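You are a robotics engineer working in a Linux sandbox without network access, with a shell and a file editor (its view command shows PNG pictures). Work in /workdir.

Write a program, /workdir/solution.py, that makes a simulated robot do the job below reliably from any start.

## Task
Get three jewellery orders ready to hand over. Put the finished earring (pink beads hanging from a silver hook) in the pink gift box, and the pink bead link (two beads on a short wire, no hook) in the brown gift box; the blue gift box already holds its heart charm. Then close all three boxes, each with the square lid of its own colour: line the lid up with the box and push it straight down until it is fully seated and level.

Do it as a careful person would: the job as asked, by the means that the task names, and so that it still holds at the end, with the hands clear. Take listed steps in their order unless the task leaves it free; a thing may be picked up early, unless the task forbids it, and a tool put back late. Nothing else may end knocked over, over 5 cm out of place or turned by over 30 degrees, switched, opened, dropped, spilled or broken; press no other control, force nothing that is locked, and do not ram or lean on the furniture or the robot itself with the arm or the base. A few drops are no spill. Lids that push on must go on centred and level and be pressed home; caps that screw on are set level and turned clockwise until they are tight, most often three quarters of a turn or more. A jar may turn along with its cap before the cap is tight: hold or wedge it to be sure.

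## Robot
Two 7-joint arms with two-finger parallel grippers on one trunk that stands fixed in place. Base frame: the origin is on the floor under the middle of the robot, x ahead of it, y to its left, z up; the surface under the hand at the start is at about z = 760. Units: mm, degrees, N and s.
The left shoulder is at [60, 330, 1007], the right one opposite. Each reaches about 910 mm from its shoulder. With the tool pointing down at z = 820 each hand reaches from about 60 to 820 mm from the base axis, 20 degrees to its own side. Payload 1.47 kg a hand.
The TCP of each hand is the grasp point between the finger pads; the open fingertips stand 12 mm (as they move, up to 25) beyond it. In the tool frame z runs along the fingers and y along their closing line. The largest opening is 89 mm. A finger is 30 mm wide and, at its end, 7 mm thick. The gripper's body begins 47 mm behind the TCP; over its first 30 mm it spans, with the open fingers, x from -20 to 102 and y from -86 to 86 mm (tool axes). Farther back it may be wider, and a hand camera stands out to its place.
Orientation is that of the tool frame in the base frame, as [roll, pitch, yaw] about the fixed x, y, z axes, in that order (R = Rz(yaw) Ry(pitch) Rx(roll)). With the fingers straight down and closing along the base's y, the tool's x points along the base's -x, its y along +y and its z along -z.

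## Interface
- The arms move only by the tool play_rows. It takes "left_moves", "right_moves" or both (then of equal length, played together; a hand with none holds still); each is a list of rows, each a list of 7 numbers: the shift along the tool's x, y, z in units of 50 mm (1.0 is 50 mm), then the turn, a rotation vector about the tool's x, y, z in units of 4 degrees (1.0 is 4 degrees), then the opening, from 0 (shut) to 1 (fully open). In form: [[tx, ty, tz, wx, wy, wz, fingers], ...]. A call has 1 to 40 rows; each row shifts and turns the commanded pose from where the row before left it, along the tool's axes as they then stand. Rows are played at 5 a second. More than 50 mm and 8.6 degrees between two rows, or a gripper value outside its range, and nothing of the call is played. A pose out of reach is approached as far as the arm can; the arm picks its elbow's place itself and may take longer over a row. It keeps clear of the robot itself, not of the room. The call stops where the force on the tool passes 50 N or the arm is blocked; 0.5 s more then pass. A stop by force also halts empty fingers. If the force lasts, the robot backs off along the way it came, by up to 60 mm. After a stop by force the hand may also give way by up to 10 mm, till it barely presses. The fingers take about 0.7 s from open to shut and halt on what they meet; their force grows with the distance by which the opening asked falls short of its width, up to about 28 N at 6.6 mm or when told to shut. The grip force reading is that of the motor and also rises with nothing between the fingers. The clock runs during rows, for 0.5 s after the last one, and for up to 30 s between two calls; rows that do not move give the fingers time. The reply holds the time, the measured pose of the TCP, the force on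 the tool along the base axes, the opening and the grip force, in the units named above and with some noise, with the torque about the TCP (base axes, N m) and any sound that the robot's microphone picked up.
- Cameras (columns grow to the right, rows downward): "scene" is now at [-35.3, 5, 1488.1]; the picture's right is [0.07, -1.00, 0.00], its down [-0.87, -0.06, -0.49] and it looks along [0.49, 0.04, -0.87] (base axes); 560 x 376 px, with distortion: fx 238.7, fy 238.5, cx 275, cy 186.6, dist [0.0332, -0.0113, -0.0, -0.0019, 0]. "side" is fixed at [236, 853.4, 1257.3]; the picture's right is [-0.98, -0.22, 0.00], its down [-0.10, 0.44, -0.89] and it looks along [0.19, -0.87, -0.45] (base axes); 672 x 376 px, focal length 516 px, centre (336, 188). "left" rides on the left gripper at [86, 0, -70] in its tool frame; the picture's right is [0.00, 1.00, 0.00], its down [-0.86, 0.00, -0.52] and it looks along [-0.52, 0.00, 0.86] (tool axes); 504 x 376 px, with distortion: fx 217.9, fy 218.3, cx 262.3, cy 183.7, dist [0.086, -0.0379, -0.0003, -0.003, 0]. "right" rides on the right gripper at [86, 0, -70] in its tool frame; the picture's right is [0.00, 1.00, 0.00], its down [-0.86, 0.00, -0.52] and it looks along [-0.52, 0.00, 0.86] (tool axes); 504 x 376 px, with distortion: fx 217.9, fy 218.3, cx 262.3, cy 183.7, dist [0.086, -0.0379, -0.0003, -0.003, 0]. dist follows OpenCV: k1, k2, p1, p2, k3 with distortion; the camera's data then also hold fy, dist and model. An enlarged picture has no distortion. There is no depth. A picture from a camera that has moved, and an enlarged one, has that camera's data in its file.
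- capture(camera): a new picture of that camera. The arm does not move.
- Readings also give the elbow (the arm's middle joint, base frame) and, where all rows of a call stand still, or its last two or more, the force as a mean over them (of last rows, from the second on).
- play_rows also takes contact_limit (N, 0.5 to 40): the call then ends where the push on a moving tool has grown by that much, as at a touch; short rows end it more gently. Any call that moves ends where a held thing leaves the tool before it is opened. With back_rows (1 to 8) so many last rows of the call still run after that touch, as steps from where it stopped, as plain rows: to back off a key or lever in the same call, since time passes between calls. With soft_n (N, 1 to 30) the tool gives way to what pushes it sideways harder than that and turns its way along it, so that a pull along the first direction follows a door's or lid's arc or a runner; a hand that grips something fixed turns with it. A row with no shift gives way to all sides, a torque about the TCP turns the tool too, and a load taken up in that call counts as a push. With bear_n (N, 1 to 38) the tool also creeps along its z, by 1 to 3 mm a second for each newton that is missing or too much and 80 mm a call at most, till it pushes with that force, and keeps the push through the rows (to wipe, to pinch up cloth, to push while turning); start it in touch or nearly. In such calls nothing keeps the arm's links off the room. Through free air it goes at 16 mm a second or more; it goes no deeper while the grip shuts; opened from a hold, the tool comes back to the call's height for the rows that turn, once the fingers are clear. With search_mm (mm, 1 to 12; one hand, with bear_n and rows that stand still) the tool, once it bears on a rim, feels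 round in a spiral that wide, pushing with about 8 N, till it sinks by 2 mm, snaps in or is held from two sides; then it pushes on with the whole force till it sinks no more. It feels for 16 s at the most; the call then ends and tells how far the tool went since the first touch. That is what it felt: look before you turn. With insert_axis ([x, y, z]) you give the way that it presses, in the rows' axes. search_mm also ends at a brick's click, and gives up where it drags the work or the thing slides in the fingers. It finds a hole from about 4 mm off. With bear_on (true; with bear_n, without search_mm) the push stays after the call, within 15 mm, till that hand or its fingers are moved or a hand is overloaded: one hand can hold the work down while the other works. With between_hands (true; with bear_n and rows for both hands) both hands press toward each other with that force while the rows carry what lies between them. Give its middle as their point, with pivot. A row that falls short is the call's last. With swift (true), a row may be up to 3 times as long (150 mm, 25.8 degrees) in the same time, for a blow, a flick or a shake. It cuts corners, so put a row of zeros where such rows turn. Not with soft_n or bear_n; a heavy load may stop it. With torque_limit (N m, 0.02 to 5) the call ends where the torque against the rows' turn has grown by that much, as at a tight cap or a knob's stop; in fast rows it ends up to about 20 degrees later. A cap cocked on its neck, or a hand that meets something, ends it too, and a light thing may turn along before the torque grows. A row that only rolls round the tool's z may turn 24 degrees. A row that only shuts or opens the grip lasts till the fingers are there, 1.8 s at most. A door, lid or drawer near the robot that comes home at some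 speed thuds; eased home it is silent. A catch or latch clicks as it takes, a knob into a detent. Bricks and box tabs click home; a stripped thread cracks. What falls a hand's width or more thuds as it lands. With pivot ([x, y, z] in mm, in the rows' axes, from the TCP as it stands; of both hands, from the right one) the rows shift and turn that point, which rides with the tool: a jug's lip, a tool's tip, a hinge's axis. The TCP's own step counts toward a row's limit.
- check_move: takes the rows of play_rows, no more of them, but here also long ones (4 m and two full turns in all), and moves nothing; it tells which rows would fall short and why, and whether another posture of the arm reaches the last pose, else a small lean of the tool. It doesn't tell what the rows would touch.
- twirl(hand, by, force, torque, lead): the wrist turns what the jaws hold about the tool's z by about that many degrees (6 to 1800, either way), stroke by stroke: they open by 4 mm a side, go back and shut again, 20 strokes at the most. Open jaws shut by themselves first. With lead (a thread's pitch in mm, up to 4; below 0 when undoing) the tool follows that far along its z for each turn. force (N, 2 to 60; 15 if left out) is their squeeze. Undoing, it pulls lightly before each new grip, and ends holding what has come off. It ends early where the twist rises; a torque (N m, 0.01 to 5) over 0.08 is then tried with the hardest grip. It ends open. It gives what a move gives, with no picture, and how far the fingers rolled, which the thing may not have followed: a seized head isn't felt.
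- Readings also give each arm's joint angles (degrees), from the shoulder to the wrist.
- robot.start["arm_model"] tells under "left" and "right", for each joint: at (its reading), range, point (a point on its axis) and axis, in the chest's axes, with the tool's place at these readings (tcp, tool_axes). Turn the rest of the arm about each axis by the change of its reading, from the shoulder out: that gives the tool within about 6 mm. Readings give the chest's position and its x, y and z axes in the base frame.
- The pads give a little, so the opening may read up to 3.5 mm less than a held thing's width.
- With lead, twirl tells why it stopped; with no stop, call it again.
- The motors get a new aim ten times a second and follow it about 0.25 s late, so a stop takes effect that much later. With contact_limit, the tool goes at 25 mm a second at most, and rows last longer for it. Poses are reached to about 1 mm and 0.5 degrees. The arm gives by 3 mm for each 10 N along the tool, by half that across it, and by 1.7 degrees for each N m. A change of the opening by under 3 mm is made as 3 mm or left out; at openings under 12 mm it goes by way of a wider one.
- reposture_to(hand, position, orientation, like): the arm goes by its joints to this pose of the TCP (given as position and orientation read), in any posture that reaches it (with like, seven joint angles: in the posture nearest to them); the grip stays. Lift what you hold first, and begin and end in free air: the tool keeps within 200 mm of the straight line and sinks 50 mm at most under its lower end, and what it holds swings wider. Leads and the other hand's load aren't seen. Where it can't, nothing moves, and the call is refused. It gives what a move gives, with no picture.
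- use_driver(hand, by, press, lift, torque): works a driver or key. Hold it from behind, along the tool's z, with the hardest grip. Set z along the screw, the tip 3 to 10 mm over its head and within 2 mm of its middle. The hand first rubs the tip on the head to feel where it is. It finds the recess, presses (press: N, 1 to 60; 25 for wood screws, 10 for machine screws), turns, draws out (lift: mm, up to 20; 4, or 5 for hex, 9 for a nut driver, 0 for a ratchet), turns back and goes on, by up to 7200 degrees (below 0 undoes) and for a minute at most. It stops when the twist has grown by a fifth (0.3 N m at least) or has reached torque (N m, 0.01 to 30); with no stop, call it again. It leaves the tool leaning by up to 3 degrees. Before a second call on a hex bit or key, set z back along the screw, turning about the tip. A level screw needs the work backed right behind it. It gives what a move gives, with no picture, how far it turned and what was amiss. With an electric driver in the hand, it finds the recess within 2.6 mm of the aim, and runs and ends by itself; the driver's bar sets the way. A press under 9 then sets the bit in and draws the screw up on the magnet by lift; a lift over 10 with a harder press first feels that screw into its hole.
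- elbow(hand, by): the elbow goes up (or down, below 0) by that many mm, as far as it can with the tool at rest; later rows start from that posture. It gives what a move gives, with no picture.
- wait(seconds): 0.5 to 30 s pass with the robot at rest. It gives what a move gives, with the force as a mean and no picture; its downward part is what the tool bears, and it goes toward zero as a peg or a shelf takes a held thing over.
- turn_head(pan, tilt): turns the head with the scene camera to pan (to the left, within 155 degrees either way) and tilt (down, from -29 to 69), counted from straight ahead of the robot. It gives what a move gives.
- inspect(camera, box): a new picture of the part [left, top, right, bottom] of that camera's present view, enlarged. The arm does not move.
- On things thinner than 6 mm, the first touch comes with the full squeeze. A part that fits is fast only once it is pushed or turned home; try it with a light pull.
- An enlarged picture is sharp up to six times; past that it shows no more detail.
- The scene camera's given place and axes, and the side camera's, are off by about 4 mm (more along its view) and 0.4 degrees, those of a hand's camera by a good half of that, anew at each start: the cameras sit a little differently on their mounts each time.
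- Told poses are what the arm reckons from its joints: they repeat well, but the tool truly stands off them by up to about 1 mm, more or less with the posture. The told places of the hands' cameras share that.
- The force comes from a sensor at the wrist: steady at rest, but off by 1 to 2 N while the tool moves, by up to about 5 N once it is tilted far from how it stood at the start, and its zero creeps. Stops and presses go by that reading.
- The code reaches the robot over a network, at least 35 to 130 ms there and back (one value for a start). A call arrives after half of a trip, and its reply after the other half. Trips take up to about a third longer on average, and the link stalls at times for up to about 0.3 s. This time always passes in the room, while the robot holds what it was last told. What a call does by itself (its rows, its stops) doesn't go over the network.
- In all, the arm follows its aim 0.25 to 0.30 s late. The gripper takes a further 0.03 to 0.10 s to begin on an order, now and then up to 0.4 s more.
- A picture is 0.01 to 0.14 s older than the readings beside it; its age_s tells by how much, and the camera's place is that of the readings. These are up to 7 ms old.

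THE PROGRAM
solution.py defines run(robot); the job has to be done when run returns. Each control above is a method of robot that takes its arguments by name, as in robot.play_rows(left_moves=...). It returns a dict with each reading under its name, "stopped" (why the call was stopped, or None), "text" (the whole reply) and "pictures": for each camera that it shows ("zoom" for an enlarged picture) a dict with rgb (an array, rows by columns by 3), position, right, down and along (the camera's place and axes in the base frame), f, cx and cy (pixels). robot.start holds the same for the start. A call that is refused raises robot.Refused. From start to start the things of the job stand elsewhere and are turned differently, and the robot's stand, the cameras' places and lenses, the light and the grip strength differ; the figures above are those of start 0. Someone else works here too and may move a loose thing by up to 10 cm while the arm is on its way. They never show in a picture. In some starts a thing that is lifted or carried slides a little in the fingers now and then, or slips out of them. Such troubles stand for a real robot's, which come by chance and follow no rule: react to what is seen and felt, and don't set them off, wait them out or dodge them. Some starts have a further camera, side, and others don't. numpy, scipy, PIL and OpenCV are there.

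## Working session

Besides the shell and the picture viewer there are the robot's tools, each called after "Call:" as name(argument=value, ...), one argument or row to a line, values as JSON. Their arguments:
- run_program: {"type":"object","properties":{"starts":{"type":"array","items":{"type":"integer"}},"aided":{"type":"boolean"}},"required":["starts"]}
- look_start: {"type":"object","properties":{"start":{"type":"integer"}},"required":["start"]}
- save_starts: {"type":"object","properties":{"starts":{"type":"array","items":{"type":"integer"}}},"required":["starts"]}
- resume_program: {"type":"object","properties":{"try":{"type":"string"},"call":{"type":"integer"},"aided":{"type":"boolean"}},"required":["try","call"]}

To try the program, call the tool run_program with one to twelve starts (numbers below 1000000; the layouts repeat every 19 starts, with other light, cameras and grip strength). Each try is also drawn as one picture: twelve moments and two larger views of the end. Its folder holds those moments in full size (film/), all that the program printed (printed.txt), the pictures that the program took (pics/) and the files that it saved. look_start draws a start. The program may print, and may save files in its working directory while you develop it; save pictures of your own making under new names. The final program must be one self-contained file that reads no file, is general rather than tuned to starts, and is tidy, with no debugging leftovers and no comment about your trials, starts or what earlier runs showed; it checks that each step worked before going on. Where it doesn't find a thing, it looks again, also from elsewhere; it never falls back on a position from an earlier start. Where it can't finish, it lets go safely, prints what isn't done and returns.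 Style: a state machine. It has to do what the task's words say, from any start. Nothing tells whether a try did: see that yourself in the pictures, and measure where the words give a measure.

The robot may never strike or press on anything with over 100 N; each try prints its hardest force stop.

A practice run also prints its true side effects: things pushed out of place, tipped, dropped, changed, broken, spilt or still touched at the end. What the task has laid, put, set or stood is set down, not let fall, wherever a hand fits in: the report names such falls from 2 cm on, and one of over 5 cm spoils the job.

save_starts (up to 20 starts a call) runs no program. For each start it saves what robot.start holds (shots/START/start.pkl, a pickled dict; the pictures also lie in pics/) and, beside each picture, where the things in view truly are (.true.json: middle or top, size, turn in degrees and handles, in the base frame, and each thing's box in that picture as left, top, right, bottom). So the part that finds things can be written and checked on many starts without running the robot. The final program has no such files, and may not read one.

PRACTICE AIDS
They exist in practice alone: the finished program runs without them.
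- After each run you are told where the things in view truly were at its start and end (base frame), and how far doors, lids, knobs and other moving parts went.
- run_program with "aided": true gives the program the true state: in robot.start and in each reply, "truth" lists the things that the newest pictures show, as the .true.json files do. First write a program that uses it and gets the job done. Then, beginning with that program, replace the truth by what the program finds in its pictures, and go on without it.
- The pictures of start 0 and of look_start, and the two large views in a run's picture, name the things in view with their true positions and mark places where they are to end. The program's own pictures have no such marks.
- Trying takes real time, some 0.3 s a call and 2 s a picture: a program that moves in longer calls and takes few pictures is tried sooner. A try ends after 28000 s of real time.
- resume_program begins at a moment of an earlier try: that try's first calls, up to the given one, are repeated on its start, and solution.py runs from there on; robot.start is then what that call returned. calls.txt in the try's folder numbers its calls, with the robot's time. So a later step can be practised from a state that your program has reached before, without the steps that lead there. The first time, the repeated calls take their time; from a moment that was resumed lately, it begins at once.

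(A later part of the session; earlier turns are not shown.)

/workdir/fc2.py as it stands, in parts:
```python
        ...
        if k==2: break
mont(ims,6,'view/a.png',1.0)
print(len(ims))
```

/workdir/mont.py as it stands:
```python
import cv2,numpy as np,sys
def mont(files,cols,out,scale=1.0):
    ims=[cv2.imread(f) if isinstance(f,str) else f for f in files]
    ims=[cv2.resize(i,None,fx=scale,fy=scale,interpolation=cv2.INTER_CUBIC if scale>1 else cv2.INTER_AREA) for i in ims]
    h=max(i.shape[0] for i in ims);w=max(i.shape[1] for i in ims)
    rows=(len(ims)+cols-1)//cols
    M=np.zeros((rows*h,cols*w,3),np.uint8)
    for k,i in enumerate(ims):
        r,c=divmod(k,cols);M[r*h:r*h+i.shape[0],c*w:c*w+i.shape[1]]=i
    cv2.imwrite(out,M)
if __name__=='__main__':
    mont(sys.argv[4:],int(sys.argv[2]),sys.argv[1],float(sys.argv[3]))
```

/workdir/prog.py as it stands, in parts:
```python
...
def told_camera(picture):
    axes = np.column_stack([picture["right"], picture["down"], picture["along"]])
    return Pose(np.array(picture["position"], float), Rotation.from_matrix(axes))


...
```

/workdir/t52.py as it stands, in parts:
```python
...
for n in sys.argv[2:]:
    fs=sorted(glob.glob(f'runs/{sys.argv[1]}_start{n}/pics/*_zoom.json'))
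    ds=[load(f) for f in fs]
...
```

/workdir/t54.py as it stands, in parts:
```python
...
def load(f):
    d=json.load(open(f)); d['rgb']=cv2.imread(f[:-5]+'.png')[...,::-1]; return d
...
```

Call:
run_program(
  starts=[191,192,193,194,195,196,197,198,199,200,201,202],
)

```text
start 191: the program ran to its end; ended at 251 s after 177 calls; force stops 0; side effects: none; picture: runs/058_start191/film.png
truly, at the start (base frame, mm): gift box middle [379.0, 83.0, 773.0], turned -172.0 degrees; gift box middle [491.0, -14.0, 773.0], turned -89.0 degrees; gift box lid middle [498.0, -112.0, 766.0], turned 118.0 degrees; gift box lid middle [364.0, -8.0, 766.0], turned 87.0 degrees; gift box lid middle [420.0, 494.0, 766.0], turned 90.0 degrees; gift box middle [480.0, 160.0, 773.0], turned -90.0 degrees; heart charm middle [489.0, 160.0, 762.0], turned -90.0 degrees; round-nose pliers handle middle [582.0, -5.0, 766.0], turned to -0.0 degrees (shut 0.0, open 15.0); sorting dish middle [630.0, 430.0, 772.0], turned -90.0 degrees; round-nose pliers middle [607.0, -2.0, 766.0], turned -90.0 degrees; sorting dish middle [650.0, -150.0, 772.0], turned -90.0 degrees
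truly, at the end (base frame, mm): gift box middle [380.0, 82.0, 773.0], turned -172.0 degrees; gift box middle [492.0, -14.0, 773.0], turned -88.0 degrees; gift box lid middle [492.0, -14.0, 781.0], turned 92.0 degrees; gift box lid middle [380.0, 82.0, 781.0], turned 98.0 degrees; gift box lid middle [481.0, 160.0, 781.0], turned 0.0 degrees; gift box middle [480.0, 160.0, 773.0], turned -90.0 degrees; kitchen scale tare button middle [574.0, 665.0, 779.0], slid to -0.0 (shut 0.0, open 2.0); sponge middle [630.0, -430.0, 776.0]; sorting dish middle [630.0, 430.0, 772.0], turned -90.0 degrees; water jug middle [680.0, -575.0, 832.0], turned -70.0 degrees
truly, parts that move: round-nose pliers handle turns from 0 (shut) to 15 (open) degrees: -0 at the start, -0 to -0 on the way, -0 at the end; kitchen scale tare button slides from 0 (shut) to 2 (open) mm: -0 at the start, -0 to -0 on the way, -0 at the end; flat-nose pliers handle turns from 0 (shut) to 24 (open) degrees: -0 at the start, -0 to -0 on the way, -0 at the end; bead drop turns from -125 (shut) to 125 (open) degrees: -60.6 at the start, -65.3 to -13.8 on the way, -37 at the end; hook eye turns from 0 (shut) to 70 (open) degrees: -0 at the start, -0 to -0 on the way, -0 at the end
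blue: the lid caught on the rim
Both pieces are packed and all three boxes are closed.

start 192: the program ran to its end; ended at 249 s after 189 calls; force stops 0; side effects: none; picture: runs/058_start192/film.png
truly, at the start (base frame, mm): gift box middle [484.0, -137.0, 773.0], turned -130.0 degrees; gift box middle [387.0, 25.0, 773.0], turned -110.0 degrees; gift box lid middle [369.0, -221.0, 766.0], turned 11.0 degrees; gift box lid middle [473.0, -403.0, 766.0], turned -29.0 degrees; gift box lid middle [400.0, 371.0, 766.0], turned 8.0 degrees; gift box middle [480.0, 60.0, 773.0], turned -90.0 degrees; round-nose pliers handle middle [582.0, -105.0, 766.0], turned to -0.0 degrees (shut 0.0, open 15.0); round-nose pliers middle [607.0, -102.0, 766.0], turned -90.0 degrees; sorting dish middle [650.0, -250.0, 772.0], turned -90.0 degrees; kitchen scale tare button middle [574.0, 565.0, 779.0], slid to -0.0 (shut 0.0, open 2.0); heart charm middle [489.0, 60.0, 762.0], turned -90.0 degrees; steel bangle middle [700.0, -335.0, 762.0], turned -90.0 degrees; kitchen scale middle [660.0, 620.0, 769.0], turned -90.0 degrees; brass bangle middle [670.0, -420.0, 762.0], turned -90.0 degrees
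truly, at the end (base frame, mm): gift box middle [484.0, -138.0, 773.0], turned -130.0 degrees; gift box middle [388.0, 26.0, 773.0], turned -111.0 degrees; gift box lid middle [389.0, 26.0, 781.0], turned 70.0 degrees; gift box lid middle [484.0, -138.0, 781.0], turned 140.0 degrees; gift box lid middle [480.0, 59.0, 781.0], turned -90.0 degrees; gift box middle [479.0, 59.0, 773.0], turned -90.0 degrees; kitchen scale tare button middle [574.0, 565.0, 779.0], slid to -0.0 (shut 0.0, open 2.0); sponge middle [630.0, -530.0, 776.0]
truly, parts that move: round-nose pliers handle turns from 0 (shut) to 15 (open) degrees: -0 at the start, -0 to -0 on the way, -0 at the end; kitchen scale tare button slides from 0 (shut) to 2 (open) mm: -0 at the start, -0 to -0 on the way, -0 at the end; bead drop turns from -125 (shut) to 125 (open) degrees: -60.6 at the start, -60.6 to -14.3 on the way, -38.2 at the end; flat-nose pliers handle turns from 0 (shut) to 24 (open) degrees: -0 at the start, -0 to -0 on the way, -0 at the end; hook eye turns from 0 (shut) to 70 (open) degrees: -0 at the start, -0 to -0 on the way, -0 at the end
brown: the lid caught on the rim
brown: the lid caught on the rim
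Both pieces are packed and all three boxes are closed.

start 193: the program ran to its end; ended at 236 s after 174 calls; force stops 0; side effects: none; picture: runs/058_start193/film.png
truly, at the start (base frame, mm): gift box middle [449.0, -136.0, 773.0], turned 149.0 degrees; gift box middle [475.0, 103.0, 773.0], turned -79.0 degrees; gift box lid middle [583.0, -110.0, 766.0], turned 144.0 degrees; gift box lid middle [448.0, -347.0, 766.0], turned -82.0 degrees; gift box lid middle [601.0, 492.0, 766.0], turned -147.0 degrees; gift box middle [580.0, 160.0, 773.0], turned -90.0 degrees; heart charm middle [589.0, 160.0, 762.0], turned -90.0 degrees; bead drop middle [531.0, -256.0, 763.0], turned to -60.6 degrees (shut -125.0, open 125.0); round-nose pliers handle middle [682.0, -5.0, 766.0], turned to -0.0 degrees (shut 0.0, open 15.0); round-nose pliers middle [707.0, -2.0, 766.0], turned -90.0 degrees
truly, at the end (base frame, mm): gift box middle [450.0, -136.0, 773.0], turned 149.0 degrees; gift box middle [474.0, 102.0, 773.0], turned -79.0 degrees; gift box lid middle [474.0, 102.0, 781.0], turned -169.0 degrees; gift box lid middle [450.0, -136.0, 781.0], turned 60.0 degrees; gift box lid middle [580.0, 160.0, 781.0], turned 90.0 degrees; gift box middle [580.0, 160.0, 773.0], turned -90.0 degrees
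truly, parts that move: bead drop turns from -125 (shut) to 125 (open) degrees: -60.6 at the start, -67.2 to -17.9 on the way, -47.7 at the end; round-nose pliers handle turns from 0 (shut) to 15 (open) degrees: -0 at the start, -0 to -0 on the way, -0 at the end; top drawer unit drawer slides from 0 (shut) to 455 (open) mm: 0 at the start, 0 to 0 on the way, 0 at the end; flat-nose pliers handle turns from 0 (shut) to 24 (open) degrees: -0 at the start, -0 to -0 on the way, -0 at the end; kitchen scale tare button slides from 0 (shut) to 2 (open) mm: -0 at the start, -0 to -0 on the way, -0 at the end
pink: the lid caught on the rim
Both pieces are packed and all three boxes are closed.

start 194: the program ran to its end; ended at 239 s after 172 calls; force stops 0; side effects: none; picture: runs/058_start194/film.png
truly, at the start (base frame, mm): bead link middle [523.0, 31.0, 763.0], turned -62.0 degrees; gift box middle [469.0, -85.0, 773.0], turned 144.0 degrees; gift box middle [564.0, -234.0, 773.0], turned -78.0 degrees; gift box lid middle [565.0, -336.0, 766.0], turned -6.0 degrees; gift box lid middle [572.0, -111.0, 766.0], turned -82.0 degrees; gift box lid middle [601.0, 485.0, 766.0], turned 33.0 degrees; gift box middle [530.0, 110.0, 773.0], turned -90.0 degrees; heart charm middle [539.0, 110.0, 762.0], turned -90.0 degrees; round-nose pliers handle middle [632.0, -55.0, 766.0], turned to -0.0 degrees (shut 0.0, open 15.0); round-nose pliers middle [657.0, -52.0, 766.0], turned -90.0 degrees; sorting dish middle [680.0, 380.0, 772.0], turned -90.0 degrees
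truly, at the end (base frame, mm): bead link middle [469.0, -84.0, 765.0], turned 55.0 degrees; gift box middle [469.0, -84.0, 773.0], turned 145.0 degrees; gift box middle [567.0, -233.0, 773.0], turned -78.0 degrees; gift box lid middle [567.0, -233.0, 781.0], turned 12.0 degrees; gift box lid middle [469.0, -85.0, 781.0], turned 55.0 degrees; gift box lid middle [530.0, 110.0, 781.0], turned -90.0 degrees; gift box middle [530.0, 109.0, 773.0], turned -90.0 degrees; kitchen scale tare button middle [624.0, 615.0, 779.0], slid to -0.0 (shut 0.0, open 2.0)
truly, parts that move: round-nose pliers handle turns from 0 (shut) to 15 (open) degrees: -0 at the start, -0 to -0 on the way, -0 at the end; kitchen scale tare button slides from 0 (shut) to 2 (open) mm: -0 at the start, -0 to -0 on the way, -0 at the end; bead drop turns from -125 (shut) to 125 (open) degrees: -60.6 at the start, -60.6 to -14.4 on the way, -49.1 at the end; flat-nose pliers handle turns from 0 (shut) to 24 (open) degrees: -0 at the start, -0 to -0 on the way, -0 at the end; cleaner time key slides from 0 (shut) to 2 (open) mm: -0 at the start, -0 to -0 on the way, -0 at the end
pink: the lid caught on the rim
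Both pieces are packed and all three boxes are closed.

start 195: the program ran to its end; ended at 255 s after 190 calls; force stops 0; side effects: none; picture: runs/058_start195/film.png
truly, at the start (base frame, mm): bead link middle [527.0, 206.0, 763.0], turned 67.0 degrees; gift box middle [342.0, 95.0, 773.0], turned -124.0 degrees; gift box middle [458.0, -1.0, 773.0], turned 100.0 degrees; gift box lid middle [485.0, -352.0, 766.0], turned 143.0 degrees; gift box lid middle [337.0, -167.0, 766.0], turned 28.0 degrees; gift box lid middle [377.0, 266.0, 766.0], turned -5.0 degrees; gift box middle [480.0, 110.0, 773.0], turned -90.0 degrees; heart charm middle [489.0, 110.0, 762.0], turned -90.0 degrees; round-nose pliers handle middle [582.0, -55.0, 766.0], turned to -0.0 degrees (shut 0.0, open 15.0); sorting dish middle [650.0, -200.0, 772.0], turned -90.0 degrees; round-nose pliers middle [607.0, -52.0, 766.0], turned -90.0 degrees; sorting dish middle [630.0, 380.0, 772.0], turned -90.0 degrees; steel bangle middle [700.0, -285.0, 762.0], turned -90.0 degrees; brass bangle middle [670.0, -370.0, 762.0], turned -90.0 degrees; sponge middle [630.0, -480.0, 776.0]
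truly, at the end (base frame, mm): gift box middle [342.0, 95.0, 773.0], turned -124.0 degrees; gift box middle [458.0, -1.0, 773.0], turned 100.0 degrees; gift box lid middle [458.0, -1.0, 781.0], turned -169.0 degrees; gift box lid middle [342.0, 95.0, 781.0], turned 56.0 degrees; gift box lid middle [481.0, 110.0, 781.0], turned -90.0 degrees; gift box middle [481.0, 110.0, 773.0], turned -90.0 degrees; kitchen scale tare button middle [574.0, 615.0, 779.0], slid to -0.0 (shut 0.0, open 2.0); sponge middle [630.0, -480.0, 776.0]
truly, parts that move: round-nose pliers handle turns from 0 (shut) to 15 (open) degrees: -0 at the start, -0 to -0 on the way, -0 at the end; kitchen scale tare button slides from 0 (shut) to 2 (open) mm: -0 at the start, -0 to -0 on the way, -0 at the end; cleaner lid turns from 0 (shut) to 100 (open) degrees: -0 at the start, -0 to -0 on the way, -0 at the end; bead drop turns from -125 (shut) to 125 (open) degrees: -60.6 at the start, -64.3 to -12.8 on the way, -42.3 at the end; flat-nose pliers handle turns from 0 (shut) to 24 (open) degrees: -0 at the start, -0 to -0 on the way, -0 at the end
brown: the lid slid in the fingers
Both pieces are packed and all three boxes are closed.

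start 196: the program ran to its end; ended at 232 s after 165 calls; force stops 0; side effects: none; picture: runs/058_start196/film.png
truly, at the start (base frame, mm): gift box middle [374.0, 157.0, 773.0], turned 135.0 degrees; bead earring middle [467.0, -420.0, 761.0], turned 168.0 degrees; gift box middle [676.0, 6.0, 773.0], turned -82.0 degrees; gift box lid middle [512.0, -77.0, 766.0], turned -122.0 degrees; gift box lid middle [341.0, -187.0, 766.0], turned 71.0 degrees; gift box lid middle [510.0, 314.0, 766.0], turned -26.0 degrees; gift box middle [480.0, 110.0, 773.0], turned -90.0 degrees; round-nose pliers handle middle [582.0, -55.0, 766.0], turned to -0.0 degrees (shut 0.0, open 15.0); round-nose pliers middle [607.0, -52.0, 766.0], turned -90.0 degrees; sorting dish middle [650.0, -200.0, 772.0], turned -90.0 degrees; bead drop middle [468.0, -404.0, 763.0], turned to -60.6 degrees (shut -125.0, open 125.0); heart charm middle [489.0, 110.0, 762.0], turned -90.0 degrees; steel bangle middle [700.0, -285.0, 762.0], turned -90.0 degrees; brass bangle middle [670.0, -370.0, 762.0], turned -90.0 degrees; heart charm middle [800.0, -122.0, 770.0], turned 20.0 degrees
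truly, at the end (base frame, mm): gift box middle [374.0, 157.0, 773.0], turned 135.0 degrees; gift box middle [675.0, 7.0, 773.0], turned -82.0 degrees; gift box lid middle [675.0, 7.0, 781.0], turned 98.0 degrees; gift box lid middle [374.0, 158.0, 781.0], turned 44.0 degrees; gift box lid middle [480.0, 109.0, 781.0], turned 0.0 degrees; gift box middle [481.0, 110.0, 773.0], turned -90.0 degrees; kitchen scale tare button middle [574.0, 615.0, 779.0], slid to -0.0 (shut 0.0, open 2.0); sponge middle [630.0, -480.0, 776.0]
truly, parts that move: round-nose pliers handle turns from 0 (shut) to 15 (open) degrees: -0 at the start, -0 to -0 on the way, -0 at the end; bead drop turns from -125 (shut) to 125 (open) degrees: -60.6 at the start, -67.6 to -14.6 on the way, -31.9 at the end; kitchen scale tare button slides from 0 (shut) to 2 (open) mm: -0 at the start, -0 to -0 on the way, -0 at the end; cleaner time key slides from 0 (shut) to 2 (open) mm: -0 at the start, -0 to -0 on the way, -0 at the end; flat-nose pliers handle turns from 0 (shut) to 24 (open) degrees: -0 at the start, -0 to -0 on the way, -0 at the end; hook eye turns from 0 (shut) to 70 (open) degrees: -0 at the start, -0 to -0 on the way, -0 at the end; hook eye turns from 0 (shut) to 70 (open) degrees: -0 at the start, -0 to -0 on the way, -0 at the end; hook eye turns from 0 (shut) to 70 (open) degrees: -0 at the start, -0 to -0 on the way, -0 at the end
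Both pieces are packed and all three boxes are closed.

start 197: the program ran to its end; ended at 197 s after 153 calls; force stops 0; side effects: none; picture: runs/058_start197/film.png
truly, at the start (base frame, mm): gift box middle [433.0, -281.0, 773.0], turned 170.0 degrees; gift box middle [578.0, -257.0, 773.0], turned -131.0 degrees; gift box lid middle [504.0, -387.0, 766.0], turned 136.0 degrees; gift box lid middle [540.0, -138.0, 766.0], turned -66.0 degrees; gift box lid middle [560.0, 251.0, 766.0], turned 34.0 degrees; gift box middle [530.0, 110.0, 773.0], turned -90.0 degrees; heart charm middle [539.0, 110.0, 762.0], turned -90.0 degrees; round-nose pliers handle middle [632.0, -55.0, 766.0], turned to -0.0 degrees (shut 0.0, open 15.0); round-nose pliers middle [657.0, -51.0, 766.0], turned -90.0 degrees
truly, at the end (base frame, mm): gift box middle [434.0, -280.0, 773.0], turned 170.0 degrees; gift box middle [579.0, -258.0, 773.0], turned -130.0 degrees; gift box lid middle [578.0, -258.0, 781.0], turned 140.0 degrees; gift box lid middle [434.0, -281.0, 781.0], turned 171.0 degrees; gift box lid middle [531.0, 110.0, 781.0], turned 0.0 degrees; gift box middle [531.0, 110.0, 773.0], turned -90.0 degrees
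truly, parts that move: round-nose pliers handle turns from 0 (shut) to 15 (open) degrees: -0 at the start, -0 to -0 on the way, -0 at the end; kitchen scale tare button slides from 0 (shut) to 2 (open) mm: -0 at the start, -0 to -0 on the way, -0 at the end; cleaner time key slides from 0 (shut) to 2 (open) mm: -0 at the start, -0 to -0 on the way, -0 at the end; cleaner start key slides from 0 (shut) to 2 (open) mm: -0 at the start, -0 to -0 on the way, -0 at the end; cleaner lid turns from 0 (shut) to 100 (open) degrees: -0 at the start, -0 to -0 on the way, -0 at the end; bead drop turns from -125 (shut) to 125 (open) degrees: -43.9 at the start, -66.2 to -43.9 on the way, -63.3 at the end; top drawer unit drawer slides from 0 (shut) to 455 (open) mm: 0 at the start, 0 to 0 on the way, 0 at the end; flat-nose pliers handle turns from 0 (shut) to 24 (open) degrees: -0 at the start, -0 to -0 on the way, -0 at the end
Both pieces are packed and all three boxes are closed.

start 198: the program ran to its end; ended at 240 s after 179 calls; force stops 0; side effects: none; picture: runs/058_start198/film.png
truly, at the start (base frame, mm): gift box middle [514.0, -100.0, 773.0], turned -87.0 degrees; gift box middle [611.0, -122.0, 773.0], turned -20.0 degrees; gift box lid middle [575.0, -401.0, 766.0], turned 58.0 degrees; gift box lid middle [542.0, -269.0, 766.0], turned -177.0 degrees; gift box lid middle [505.0, 181.0, 766.0], turned 118.0 degrees; gift box middle [580.0, 60.0, 773.0], turned -90.0 degrees; heart charm middle [589.0, 60.0, 762.0], turned -90.0 degrees; bead drop middle [621.0, -516.0, 763.0], turned to -60.6 degrees (shut -125.0, open 125.0); sorting dish middle [750.0, -250.0, 772.0], turned -90.0 degrees; round-nose pliers handle middle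 [682.0, -105.0, 766.0], turned to -0.0 degrees (shut 0.0, open 15.0); round-nose pliers middle [707.0, -102.0, 766.0], turned -90.0 degrees; brass bangle middle [770.0, -420.0, 762.0], turned -90.0 degrees; steel bangle middle [800.0, -335.0, 762.0], turned -90.0 degrees; sponge middle [730.0, -530.0, 776.0]; sorting dish middle [730.0, 330.0, 772.0], turned -90.0 degrees
truly, at the end (base frame, mm): gift box middle [515.0, -98.0, 773.0], turned -87.0 degrees; gift box middle [609.0, -120.0, 773.0], turned -19.0 degrees; gift box lid middle [609.0, -120.0, 781.0], turned 161.0 degrees; gift box lid middle [515.0, -98.0, 781.0], turned -87.0 degrees; gift box lid middle [580.0, 59.0, 781.0], turned 90.0 degrees; gift box middle [580.0, 59.0, 773.0], turned -90.0 degrees
truly, parts that move: bead drop turns from -125 (shut) to 125 (open) degrees: -60.6 at the start, -67.4 to 0.6 on the way, -40.7 at the end; round-nose pliers handle turns from 0 (shut) to 15 (open) degrees: -0 at the start, -0 to -0 on the way, -0 at the end; cleaner time key slides from 0 (shut) to 2 (open) mm: -0 at the start, -0 to -0 on the way, -0 at the end; top drawer unit drawer slides from 0 (shut) to 455 (open) mm: 0 at the start, 0 to 0 on the way, 0 at the end; cleaner lid turns from 0 (shut) to 100 (open) degrees: -0 at the start, -0 to -0 on the way, -0 at the end; flat-nose pliers handle turns from 0 (shut) to 24 (open) degrees: -0 at the start, -0 to -0 on the way, -0 at the end; kitchen scale tare button slides from 0 (shut) to 2 (open) mm: -0 at the start, -0 to -0 on the way, -0 at the end; pin end turns from 0 (shut) to 85 (open) degrees: -0 at the start, -0 to -0 on the way, -0 at the end
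blue: the lid is not where it was
Both pieces are packed and all three boxes are closed.

start 199: the program ran to its end; ended at 238 s after 187 calls; force stops 0; side effects: none; picture: runs/058_start199/film.png
truly, at the start (base frame, mm): gift box middle [483.0, -109.0, 773.0], turned 165.0 degrees; gift box middle [475.0, 80.0, 773.0], turned -61.0 degrees; gift box lid middle [634.0, -26.0, 766.0], turned -11.0 degrees; gift box lid middle [472.0, -212.0, 766.0], turned -105.0 degrees; gift box lid middle [613.0, 420.0, 766.0], turned 3.0 degrees; gift box middle [580.0, 110.0, 773.0], turned -90.0 degrees; heart charm middle [589.0, 110.0, 762.0], turned -90.0 degrees; round-nose pliers handle middle [682.0, -55.0, 766.0], turned to -0.0 degrees (shut 0.0, open 15.0); round-nose pliers middle [707.0, -52.0, 766.0], turned -90.0 degrees; sorting dish middle [750.0, -200.0, 772.0], turned -90.0 degrees; sorting dish middle [730.0, 380.0, 772.0], turned -90.0 degrees
truly, at the end (base frame, mm): gift box middle [483.0, -109.0, 773.0], turned 165.0 degrees; gift box middle [474.0, 81.0, 773.0], turned -61.0 degrees; gift box lid middle [474.0, 81.0, 781.0], turned -61.0 degrees; gift box lid middle [484.0, -109.0, 781.0], turned -105.0 degrees; gift box lid middle [581.0, 109.0, 781.0], turned -90.0 degrees; gift box middle [580.0, 109.0, 773.0], turned -90.0 degrees
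truly, parts that move: round-nose pliers handle turns from 0 (shut) to 15 (open) degrees: -0 at the start, -0 to -0 on the way, -0 at the end; flat-nose pliers handle turns from 0 (shut) to 24 (open) degrees: -0 at the start, -0 to -0 on the way, -0 at the end; cleaner time key slides from 0 (shut) to 2 (open) mm: -0 at the start, -0 to -0 on the way, -0 at the end; cleaner start key slides from 0 (shut) to 2 (open) mm: -0 at the start, -0 to -0 on the way, -0 at the end; top drawer unit drawer slides from 0 (shut) to 455 (open) mm: 0 at the start, 0 to 0 on the way, 0 at the end; bead drop turns from -125 (shut) to 125 (open) degrees: -60.6 at the start, -60.6 to -14.3 on the way, -41 at the end; kitchen scale tare button slides from 0 (shut) to 2 (open) mm: -0 at the start, -0 to -0 on the way, -0 at the end
pink: the lid caught on the rim
Both pieces are packed and all three boxes are closed.

start 200: the program ran to its end; ended at 226 s after 167 calls; force stops 0; side effects: none; picture: runs/058_start200/film.png
truly, at the start (base frame, mm): bead link middle [731.0, 121.0, 763.0], turned -135.0 degrees; gift box middle [484.0, -112.0, 773.0], turned -79.0 degrees; gift box middle [376.0, 160.0, 773.0], turned -160.0 degrees; gift box lid middle [521.0, -258.0, 766.0], turned 85.0 degrees; gift box lid middle [446.0, 44.0, 766.0], turned -120.0 degrees; gift box lid middle [362.0, 341.0, 766.0], turned 118.0 degrees; gift box middle [480.0, 160.0, 773.0], turned -90.0 degrees; heart charm middle [489.0, 160.0, 762.0], turned -90.0 degrees; bead drop middle [537.0, -359.0, 763.0], turned to -60.6 degrees (shut -125.0, open 125.0); sorting dish middle [650.0, -150.0, 772.0], turned -90.0 degrees; brass bangle middle [670.0, -320.0, 762.0], turned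 -90.0 degrees; steel bangle middle [700.0, -235.0, 762.0], turned -90.0 degrees; sponge middle [630.0, -430.0, 776.0]; round-nose pliers handle middle [582.0, -5.0, 766.0], turned to -0.0 degrees (shut 0.0, open 15.0); round-nose pliers middle [607.0, -1.0, 766.0], turned -90.0 degrees; sorting dish middle [630.0, 430.0, 772.0], turned -90.0 degrees
truly, at the end (base frame, mm): bead link middle [485.0, -112.0, 765.0], turned 101.0 degrees; gift box middle [485.0, -111.0, 773.0], turned -79.0 degrees; gift box middle [378.0, 160.0, 773.0], turned -160.0 degrees; gift box lid middle [379.0, 161.0, 781.0], turned -70.0 degrees; gift box lid middle [485.0, -110.0, 781.0], turned -169.0 degrees; gift box lid middle [481.0, 159.0, 781.0], turned 90.0 degrees; gift box middle [481.0, 159.0, 773.0], turned -90.0 degrees; sponge middle [630.0, -430.0, 776.0]; sorting dish middle [630.0, 430.0, 772.0], turned -90.0 degrees; water jug middle [680.0, -575.0, 832.0], turned -70.0 degrees
truly, parts that move: bead drop turns from -125 (shut) to 125 (open) degrees: -60.6 at the start, -68.3 to 3.1 on the way, -38.9 at the end; round-nose pliers handle turns from 0 (shut) to 15 (open) degrees: -0 at the start, -0 to -0 on the way, -0 at the end; kitchen scale tare button slides from 0 (shut) to 2 (open) mm: -0 at the start, -0 to -0 on the way, -0 at the end; cleaner time key slides from 0 (shut) to 2 (open) mm: -0 at the start, -0 to -0 on the way, -0 at the end; flat-nose pliers handle turns from 0 (shut) to 24 (open) degrees: -0 at the start, -0 to -0 on the way, -0 at the end; hook eye turns from 0 (shut) to 70 (open) degrees: -0 at the start, -0 to -0 on the way, -0 at the end; hook eye turns from 0 (shut) to 70 (open) degrees: -0 at the start, -0 to -0 on the way, -0 at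 the end; hook eye turns from 0 (shut) to 70 (open) degrees: -0 at the start, -0 to -0 on the way, -0 at the end
Both pieces are packed and all three boxes are closed.

start 201: the program ran to its end; ended at 251 s after 187 calls; force stops 0; side effects: none; picture: runs/058_start201/film.png
truly, at the start (base frame, mm): gift box middle [356.0, -111.0, 773.0], turned 22.0 degrees; gift box middle [473.0, -60.0, 773.0], turned -84.0 degrees; gift box lid middle [480.0, -372.0, 766.0], turned -113.0 degrees; gift box lid middle [347.0, -237.0, 766.0], turned 131.0 degrees; gift box lid middle [575.0, 484.0, 766.0], turned -17.0 degrees; gift box middle [480.0, 110.0, 773.0], turned -90.0 degrees; kitchen scale tare button middle [574.0, 615.0, 779.0], slid to -0.0 (shut 0.0, open 2.0); sorting dish middle [650.0, -200.0, 772.0], turned -90.0 degrees; round-nose pliers handle middle [582.0, -55.0, 766.0], turned to -0.0 degrees (shut 0.0, open 15.0); kitchen scale middle [660.0, 670.0, 769.0], turned -90.0 degrees; round-nose pliers middle [607.0, -52.0, 766.0], turned -90.0 degrees; sorting dish middle [630.0, 380.0, 772.0], turned -90.0 degrees; brass bangle middle [670.0, -370.0, 762.0], turned -90.0 degrees; steel bangle middle [700.0, -285.0, 762.0], turned -90.0 degrees
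truly, at the end (base frame, mm): gift box middle [358.0, -111.0, 773.0], turned 22.0 degrees; gift box middle [473.0, -60.0, 773.0], turned -84.0 degrees; gift box lid middle [473.0, -59.0, 781.0], turned 6.0 degrees; gift box lid middle [358.0, -110.0, 781.0], turned 112.0 degrees; gift box lid middle [481.0, 109.0, 781.0], turned -90.0 degrees; gift box middle [480.0, 109.0, 773.0], turned -90.0 degrees; kitchen scale tare button middle [574.0, 615.0, 779.0], slid to -0.0 (shut 0.0, open 2.0); sponge middle [630.0, -480.0, 776.0]
truly, parts that move: kitchen scale tare button slides from 0 (shut) to 2 (open) mm: -0 at the start, -0 to -0 on the way, -0 at the end; round-nose pliers handle turns from 0 (shut) to 15 (open) degrees: -0 at the start, -0 to -0 on the way, -0 at the end; flat-nose pliers handle turns from 0 (shut) to 24 (open) degrees: -0 at the start, -0 to -0 on the way, -0 at the end; bead drop turns from -125 (shut) to 125 (open) degrees: -60.6 at the start, -64.4 to -5.6 on the way, -31.9 at the end; hook eye turns from 0 (shut) to 70 (open) degrees: -0 at the start, -0 to -0 on the way, -0 at the end; hook eye turns from 0 (shut) to 70 (open) degrees: -0 at the start, -0 to -0 on the way, -0 at the end; hook eye turns from 0 (shut) to 70 (open) degrees: -0 at the start, -0 to -0 on the way, -0 at the end; hook eye turns from 0 (shut) to 70 (open) degrees: -0 at the start, -0 to -0 on the way, -0 at the end
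link: the left arm fell short of its aim
brown: the lid slid in the fingers
Both pieces are packed and all three boxes are closed.

start 202: the program ran to its end; ended at 217 s after 164 calls; force stops 0; side effects: none; picture: runs/058_start202/film.png
truly, at the start (base frame, mm): gift box middle [452.0, 15.0, 773.0], turned 161.0 degrees; gift box middle [623.0, 34.0, 773.0], turned 118.0 degrees; gift box lid middle [684.0, -315.0, 766.0], turned -121.0 degrees; gift box lid middle [487.0, -287.0, 766.0], turned -166.0 degrees; gift box lid middle [542.0, 495.0, 766.0], turned -19.0 degrees; gift box middle [580.0, 160.0, 773.0], turned -90.0 degrees; bead drop middle [558.0, -136.0, 763.0], turned to -60.6 degrees (shut -125.0, open 125.0); heart charm middle [589.0, 160.0, 762.0], turned -90.0 degrees; round-nose pliers handle middle [682.0, -5.0, 766.0], turned to -0.0 degrees (shut 0.0, open 15.0); sorting dish middle [750.0, -150.0, 772.0], turned -90.0 degrees; round-nose pliers middle [707.0, -2.0, 766.0], turned -90.0 degrees; brass bangle middle [770.0, -320.0, 762.0], turned -90.0 degrees
truly, at the end (base frame, mm): gift box middle [452.0, 15.0, 773.0], turned 161.0 degrees; gift box middle [623.0, 34.0, 773.0], turned 118.0 degrees; gift box lid middle [622.0, 34.0, 781.0], turned -62.0 degrees; gift box lid middle [453.0, 15.0, 781.0], turned -109.0 degrees; gift box lid middle [581.0, 160.0, 781.0], turned 0.0 degrees; gift box middle [581.0, 160.0, 773.0], turned -90.0 degrees
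truly, parts that move: bead drop turns from -125 (shut) to 125 (open) degrees: -60.6 at the start, -69.3 to -17.9 on the way, -45.2 at the end; round-nose pliers handle turns from 0 (shut) to 15 (open) degrees: -0 at the start, -0 to -0 on the way, -0 at the end; flat-nose pliers handle turns from 0 (shut) to 24 (open) degrees: -0 at the start, -0 to -0 on the way, -0 at the end; cleaner time key slides from 0 (shut) to 2 (open) mm: -0 at the start, -0 to -0 on the way, -0 at the end; top drawer unit drawer slides from 0 (shut) to 455 (open) mm: 0 at the start, 0 to 0 on the way, 0 at the end; kitchen scale tare button slides from 0 (shut) to 2 (open) mm: -0 at the start, -0 to -0 on the way, -0 at the end
Both pieces are packed and all three boxes are closed.
```

```bash
cd /workdir; cat > fc3.py <<'E'
# fc3.py RUN start... : per start, last check picture of each box's visit (2 jewels + 3 lids)
import sys,glob,json,numpy as np,cv2
from mont import mont
ims=[]
for n in sys.argv[2:]:
    row=[]; lastc=None
    for f in sorted(glob.glob(f'runs/{sys.argv[1]}_start{n}/pics/*_zoom.json')):
        d=json.load(open(f)); pos=np.array(d['position'])
        if not 900<pos[2]<940: continue
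        im=cv2.imread(f[:-5]+'.png'); h,w=im.shape[:2]
        ray=np.array(d['along'])+np.array(d['right'])*(w/2-d['cx'])/d['f']+np.array(d['down'])*(h/2-d['cy'])/d['f']
        c=pos+ray*(775-pos[2])/ray[2]
        if np.hypot(*(c-pos)[:2])>55: continue
        im=cv2.resize(im[int(.05*h):int(.95*h),int(.15*w):int(.85*w)],(190,184),interpolation=cv2.INTER_AREA)
        cv2.putText(im,n+':'+f.split('/')[-1][:3],(3,14),0,0.45,(255,0,0),1)
        if lastc is not None and np.hypot(*(c-lastc)[:2])<30: row[-1]=im
        else: row.append(im)
        lastc=c
    row=row[:2]+row[2:][-3:]
    row+= [np.zeros((184,190,3),np.uint8)]*(5-len(row))
    ims+=row
mont(ims,10,'view/a.png',1.0)
E
python3 fc3.py 058 191 192 193 194 195 196 197 198 199 200 201 202
```

```text
(no output)
```

View /workdir/view/a.png

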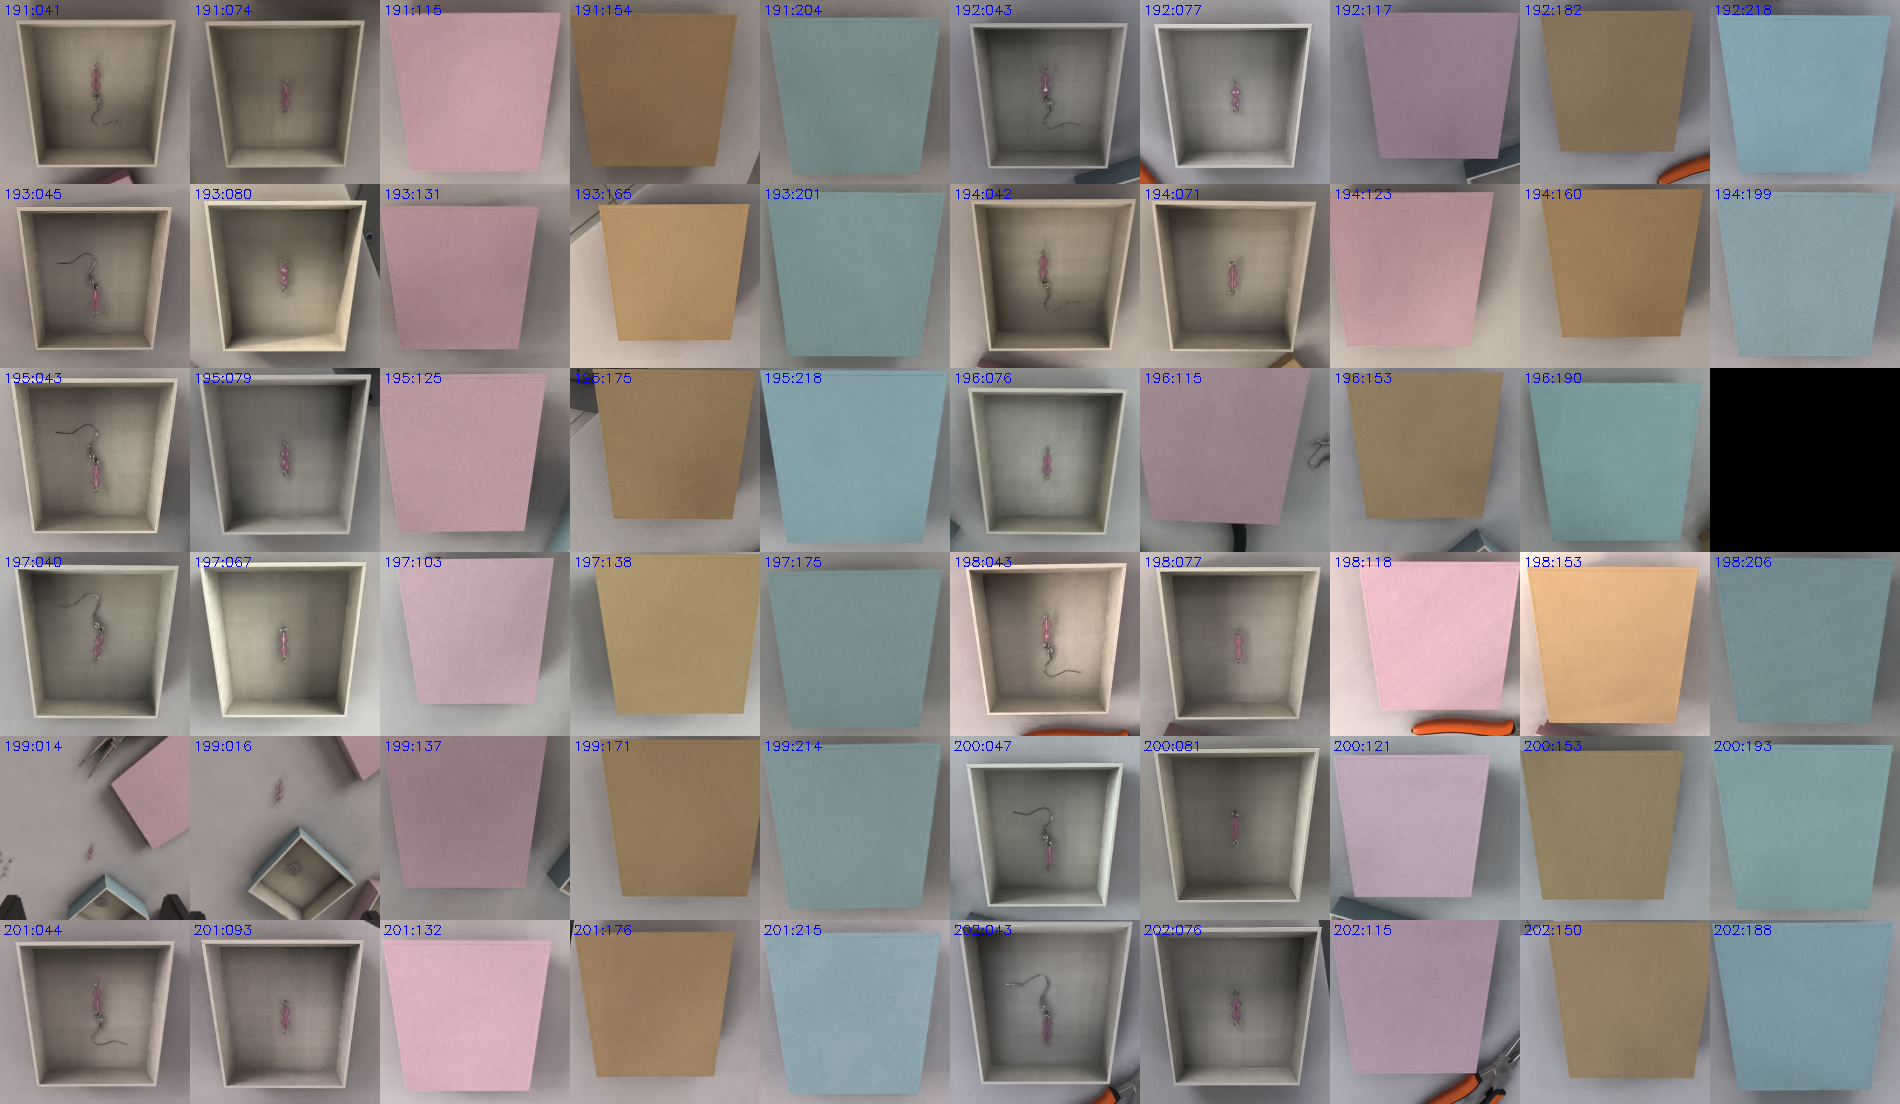

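```bash
cd /workdir && python3 - <<'E'
import glob,cv2,numpy as np
from mont import mont
ims=[]
for n,lo,hi in ((196,30,50),(199,40,100)):
    for f in sorted(glob.glob(f'runs/058_start{n}/pics/*_zoom.png')):
        k=int(f.split('/')[-1][:3])
        if lo<=k<=hi:
            im=cv2.resize(cv2.imread(f),(250,187),interpolation=cv2.INTER_AREA); cv2.putText(im,f'{n}:{k}',(3,14),0,0.45,(255,0,0),1); ims.append(im)
mont(ims,7,'view/a.png',1.0); print(len(ims))
E
grep -n "" runs/058_start201/calls.txt | sed -n 44,75p | tr '\n' ';'
```

```text
14
44:44 66.0 s play_rows;45:45 67.9 s play_rows;46:46 70.5 s play_rows;47:47 73.5 s reposture_to;48:48 74.6 s turn_head;49:49 74.7 s inspect;50:50 74.8 s inspect;51:51 74.8 s inspect;52:52 74.9 s inspect;53:53 75.0 s inspect;54:54 75.1 s inspect;55:55 83.3 s play_rows;56:56 83.4 s inspect;57:57 84.6 s play_rows;58:58 84.7 s inspect;59:59 86.7 s play_rows;60:60 87.5 s play_rows;61:61 89.5 s play_rows;62:62 92.3 s play_rows;63:63 93.5 s play_rows;64:64 94.9 s play_rows;65:65 99.3 s play_rows;66:66 99.4 s inspect;67:67 100.4 s play_rows;68:68 100.5 s inspect;69:69 101.5 s play_rows;70:70 103.7 s play_rows;71:71 106.1 s play_rows;72:72 107.3 s play_rows;73:73 108.9 s play_rows;74:74 109.9 s play_rows;75:75 110.0 s inspect;
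```

View /workdir/view/a.png

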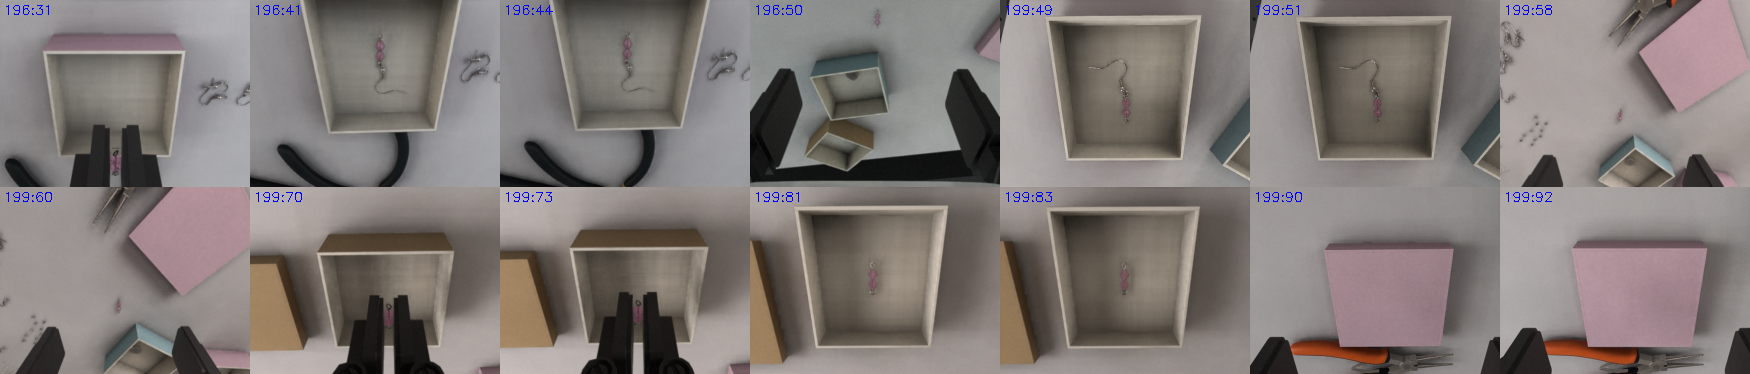

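```bash
cd /workdir && ls runs/058_start201 | head -20; sed -n 34,47p runs/058_start201/calls.txt; ls runs/058_start201/pics | sed -n 1,60p | tr '\n' ' '; grep -l "fell short" runs/*/printed.txt | tr '\n' ' '
```

```text
calls.txt
film
film.png
pics
printed.txt
solution.py
34 51.4 s inspect
35 52.3 s play_rows
36 52.4 s inspect
37 54.0 s play_rows
38 55.8 s play_rows
39 58.4 s reposture_to
40 63.1 s play_rows
41 63.2 s inspect
42 63.4 s inspect
43 64.4 s play_rows
44 66.0 s play_rows
45 67.9 s play_rows
46 70.5 s play_rows
47 73.5 s reposture_to
000_left.json 000_left.png 000_right.json 000_right.png 000_scene.json 000_scene.png 000_side.json 000_side.png 006_zoom.json 006_zoom.png 007_zoom.json 007_zoom.png 008_zoom.json 008_zoom.png 009_zoom.json 009_zoom.png 010_zoom.json 010_zoom.png 011_zoom.json 011_zoom.png 014_zoom.json 014_zoom.png 015_zoom.json 015_zoom.png 017_zoom.json 017_zoom.png 030_zoom.json 030_zoom.png 032_zoom.json 032_zoom.png 042_zoom.json 042_zoom.png 044_zoom.json 044_zoom.png 051_zoom.json 051_zoom.png 052_zoom.json 052_zoom.png 060_zoom.json 060_zoom.png 061_zoom.json 061_zoom.png 062_zoom.json 062_zoom.png 063_zoom.json 063_zoom.png 064_zoom.json 064_zoom.png 065_zoom.json 065_zoom.png 068_zoom.json 068_zoom.png 070_zoom.json 070_zoom.png 080_zoom.json 080_zoom.png 083_zoom.json 083_zoom.png 091_zoom.json 091_zoom.png runs/008_start3/printed.txt runs/013_start12/printed.txt runs/058_start201/printed.txt 
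```

```bash
cd /workdir && python3 - <<'E'
import glob,cv2,numpy as np,json
from mont import mont
ims=[]
for k in (51,52,68,70):
    f=f'runs/058_start201/pics/{k:03d}_zoom.png'; d=json.load(open(f[:-4]+'.json')); print(k,np.round(d['position'],1),np.round(d['along'],2),np.round(d['right'],2))
    im=cv2.resize(cv2.imread(f),(400,300),interpolation=cv2.INTER_AREA); cv2.putText(im,f'{k}',(3,14),0,0.45,(255,0,0),1); ims.append(im)
mont(ims,4,'view/a.png',1.0)
E
python3 -c "
import pickle;t=pickle.load(open('/workdir/jewel_truth.pkl','rb'));print(t.get(11))"
```

```text
51 [655.4  87.7 931.5] [ 0.46  0.23 -0.86] [-0.44  0.9  -0.  ]
52 [655.3  87.6 931.1] [ 0.46  0.23 -0.86] [-0.44  0.9  -0.  ]
68 [657.5  86.3 929.8] [ 0.45  0.24 -0.86] [-0.46  0.89  0.  ]
70 [656.   79.7 894.8] [ 0.44  0.27 -0.86] [-0.53  0.85  0.  ]
([584.0, -171.0, 761.0], [729.0, 125.0, 763.0])
```

View /workdir/view/a.png

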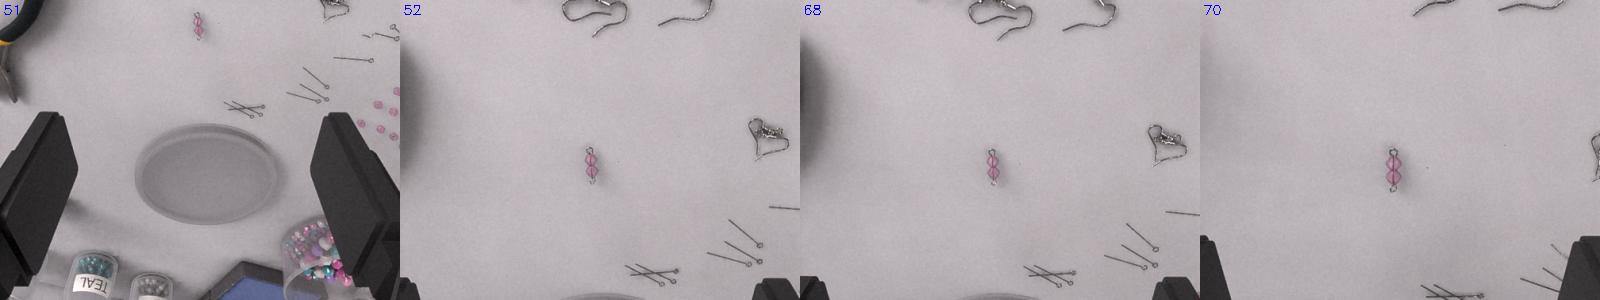

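```bash
cd /workdir; cat > solution.py <<'E'
def run(robot):
    print(robot.start["text"][:1100])
E
```

```text
(no output)
```

Call:
resume_program(
  try="058_start201",
  call=44,
)

```text
start 201: the program ran to its end; ended at 66 s after 0 calls; force stops 0; side effects: none; picture: runs/059_start201/film.png
truly, at the start (base frame, mm): gift box middle [356.0, -111.0, 773.0], turned 22.0 degrees; gift box middle [473.0, -60.0, 773.0], turned -84.0 degrees; gift box lid middle [480.0, -372.0, 766.0], turned -113.0 degrees; gift box lid middle [347.0, -237.0, 766.0], turned 131.0 degrees; gift box lid middle [575.0, 484.0, 766.0], turned -17.0 degrees; gift box middle [480.0, 110.0, 773.0], turned -90.0 degrees; kitchen scale tare button middle [574.0, 615.0, 779.0], slid to -0.0 (shut 0.0, open 2.0); sorting dish middle [650.0, -200.0, 772.0], turned -90.0 degrees; round-nose pliers handle middle [582.0, -55.0, 766.0], turned to -0.0 degrees (shut 0.0, open 15.0); kitchen scale middle [660.0, 670.0, 769.0], turned -90.0 degrees; round-nose pliers middle [607.0, -52.0, 766.0], turned -90.0 degrees; sorting dish middle [630.0, 380.0, 772.0], turned -90.0 degrees; brass bangle middle [670.0, -370.0, 762.0], turned -90.0 degrees; steel bangle middle [700.0, -285.0, 762.0], turned -90.0 degrees
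truly, at the end (base frame, mm): gift box middle [356.0, -111.0, 773.0], turned 22.0 degrees; gift box middle [472.0, -60.0, 773.0], turned -84.0 degrees; gift box lid middle [480.0, -372.0, 766.0], turned -113.0 degrees; gift box lid middle [347.0, -237.0, 766.0], turned 131.0 degrees; gift box lid middle [575.0, 484.0, 766.0], turned -17.0 degrees; gift box middle [480.0, 110.0, 773.0], turned -90.0 degrees; flat-nose pliers handle middle [784.0, 25.0, 764.0], turned to -0.0 degrees (shut 0.0, open 24.0); bead tub lid middle [851.0, 192.0, 764.0], turned -90.0 degrees; flat-nose pliers middle [789.0, -14.0, 765.0], turned -90.0 degrees; rubber stamp middle [940.0, 70.0, 793.0], turned -82.0 degrees; round-nose pliers middle [607.0, -52.0, 766.0], turned -90.0 degrees; round-nose pliers handle middle [582.0, -55.0, 766.0], turned to -0.0 degrees (shut 0.0, open 15.0); heart charm middle [489.0, 110.0, 762.0], turned -90.0 degrees; phone middle [822.0, -104.0, 764.0], turned -105.0 degrees; sorting dish middle [630.0, 380.0, 772.0], turned -90.0 degrees; bead tub middle [885.0, 350.0, 780.0], turned -90.0 degrees
truly, parts that move: kitchen scale tare button slides from 0 (shut) to 2 (open) mm: -0 at the start, -0 to -0 on the way, -0 at the end; round-nose pliers handle turns from 0 (shut) to 15 (open) degrees: -0 at the start, -0 to -0 on the way, -0 at the end; flat-nose pliers handle turns from 0 (shut) to 24 (open) degrees: -0 at the start, -0 to -0 on the way, -0 at the end
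clock: 66.0
left_position: [726.7, 124.5, 820.3]
left_orientation: [179.9, -0.1, -149.3]
left_force: [0.1, 0.1, 0.3]
left_torque: [-0.02, 0.0, 0.0]
left_opening: 88.8
left_grasp_force: 0.1
left_joint angles: [-6.4, 69.6, 57.1, 51.3, -53.0, 79.8, -114.0]
left_elbow: [348.2, 318.1, 1082.8]
right_position: [300.0, -499.0, 1059.9]
right_orientation: [179.9, 0.1, 135.0]
right_force: [-0.2, 0.0, -0.1]
right_torque: [-0.01, -0.03, -0.01]
right_opening: 88.8
right_grasp_force: 0.0
right_joint angles: [-132.9, 68.0, 137.2, 129.5, -41.1, 106.5, -121.1]
right_elbow: [-89.0, -543.0, 1153.0]
left joints allow a turn about the tool's z of: [60.0, -300.0]
chest position: [0.0, -0.1, 1007.0]
chest axes: [[1.0, 0.0, 0.0], [0.0, 1.0, 0.0], [0.0, 0.0, 1.0]]
head pan, tilt: [0.0, 54.9]
```

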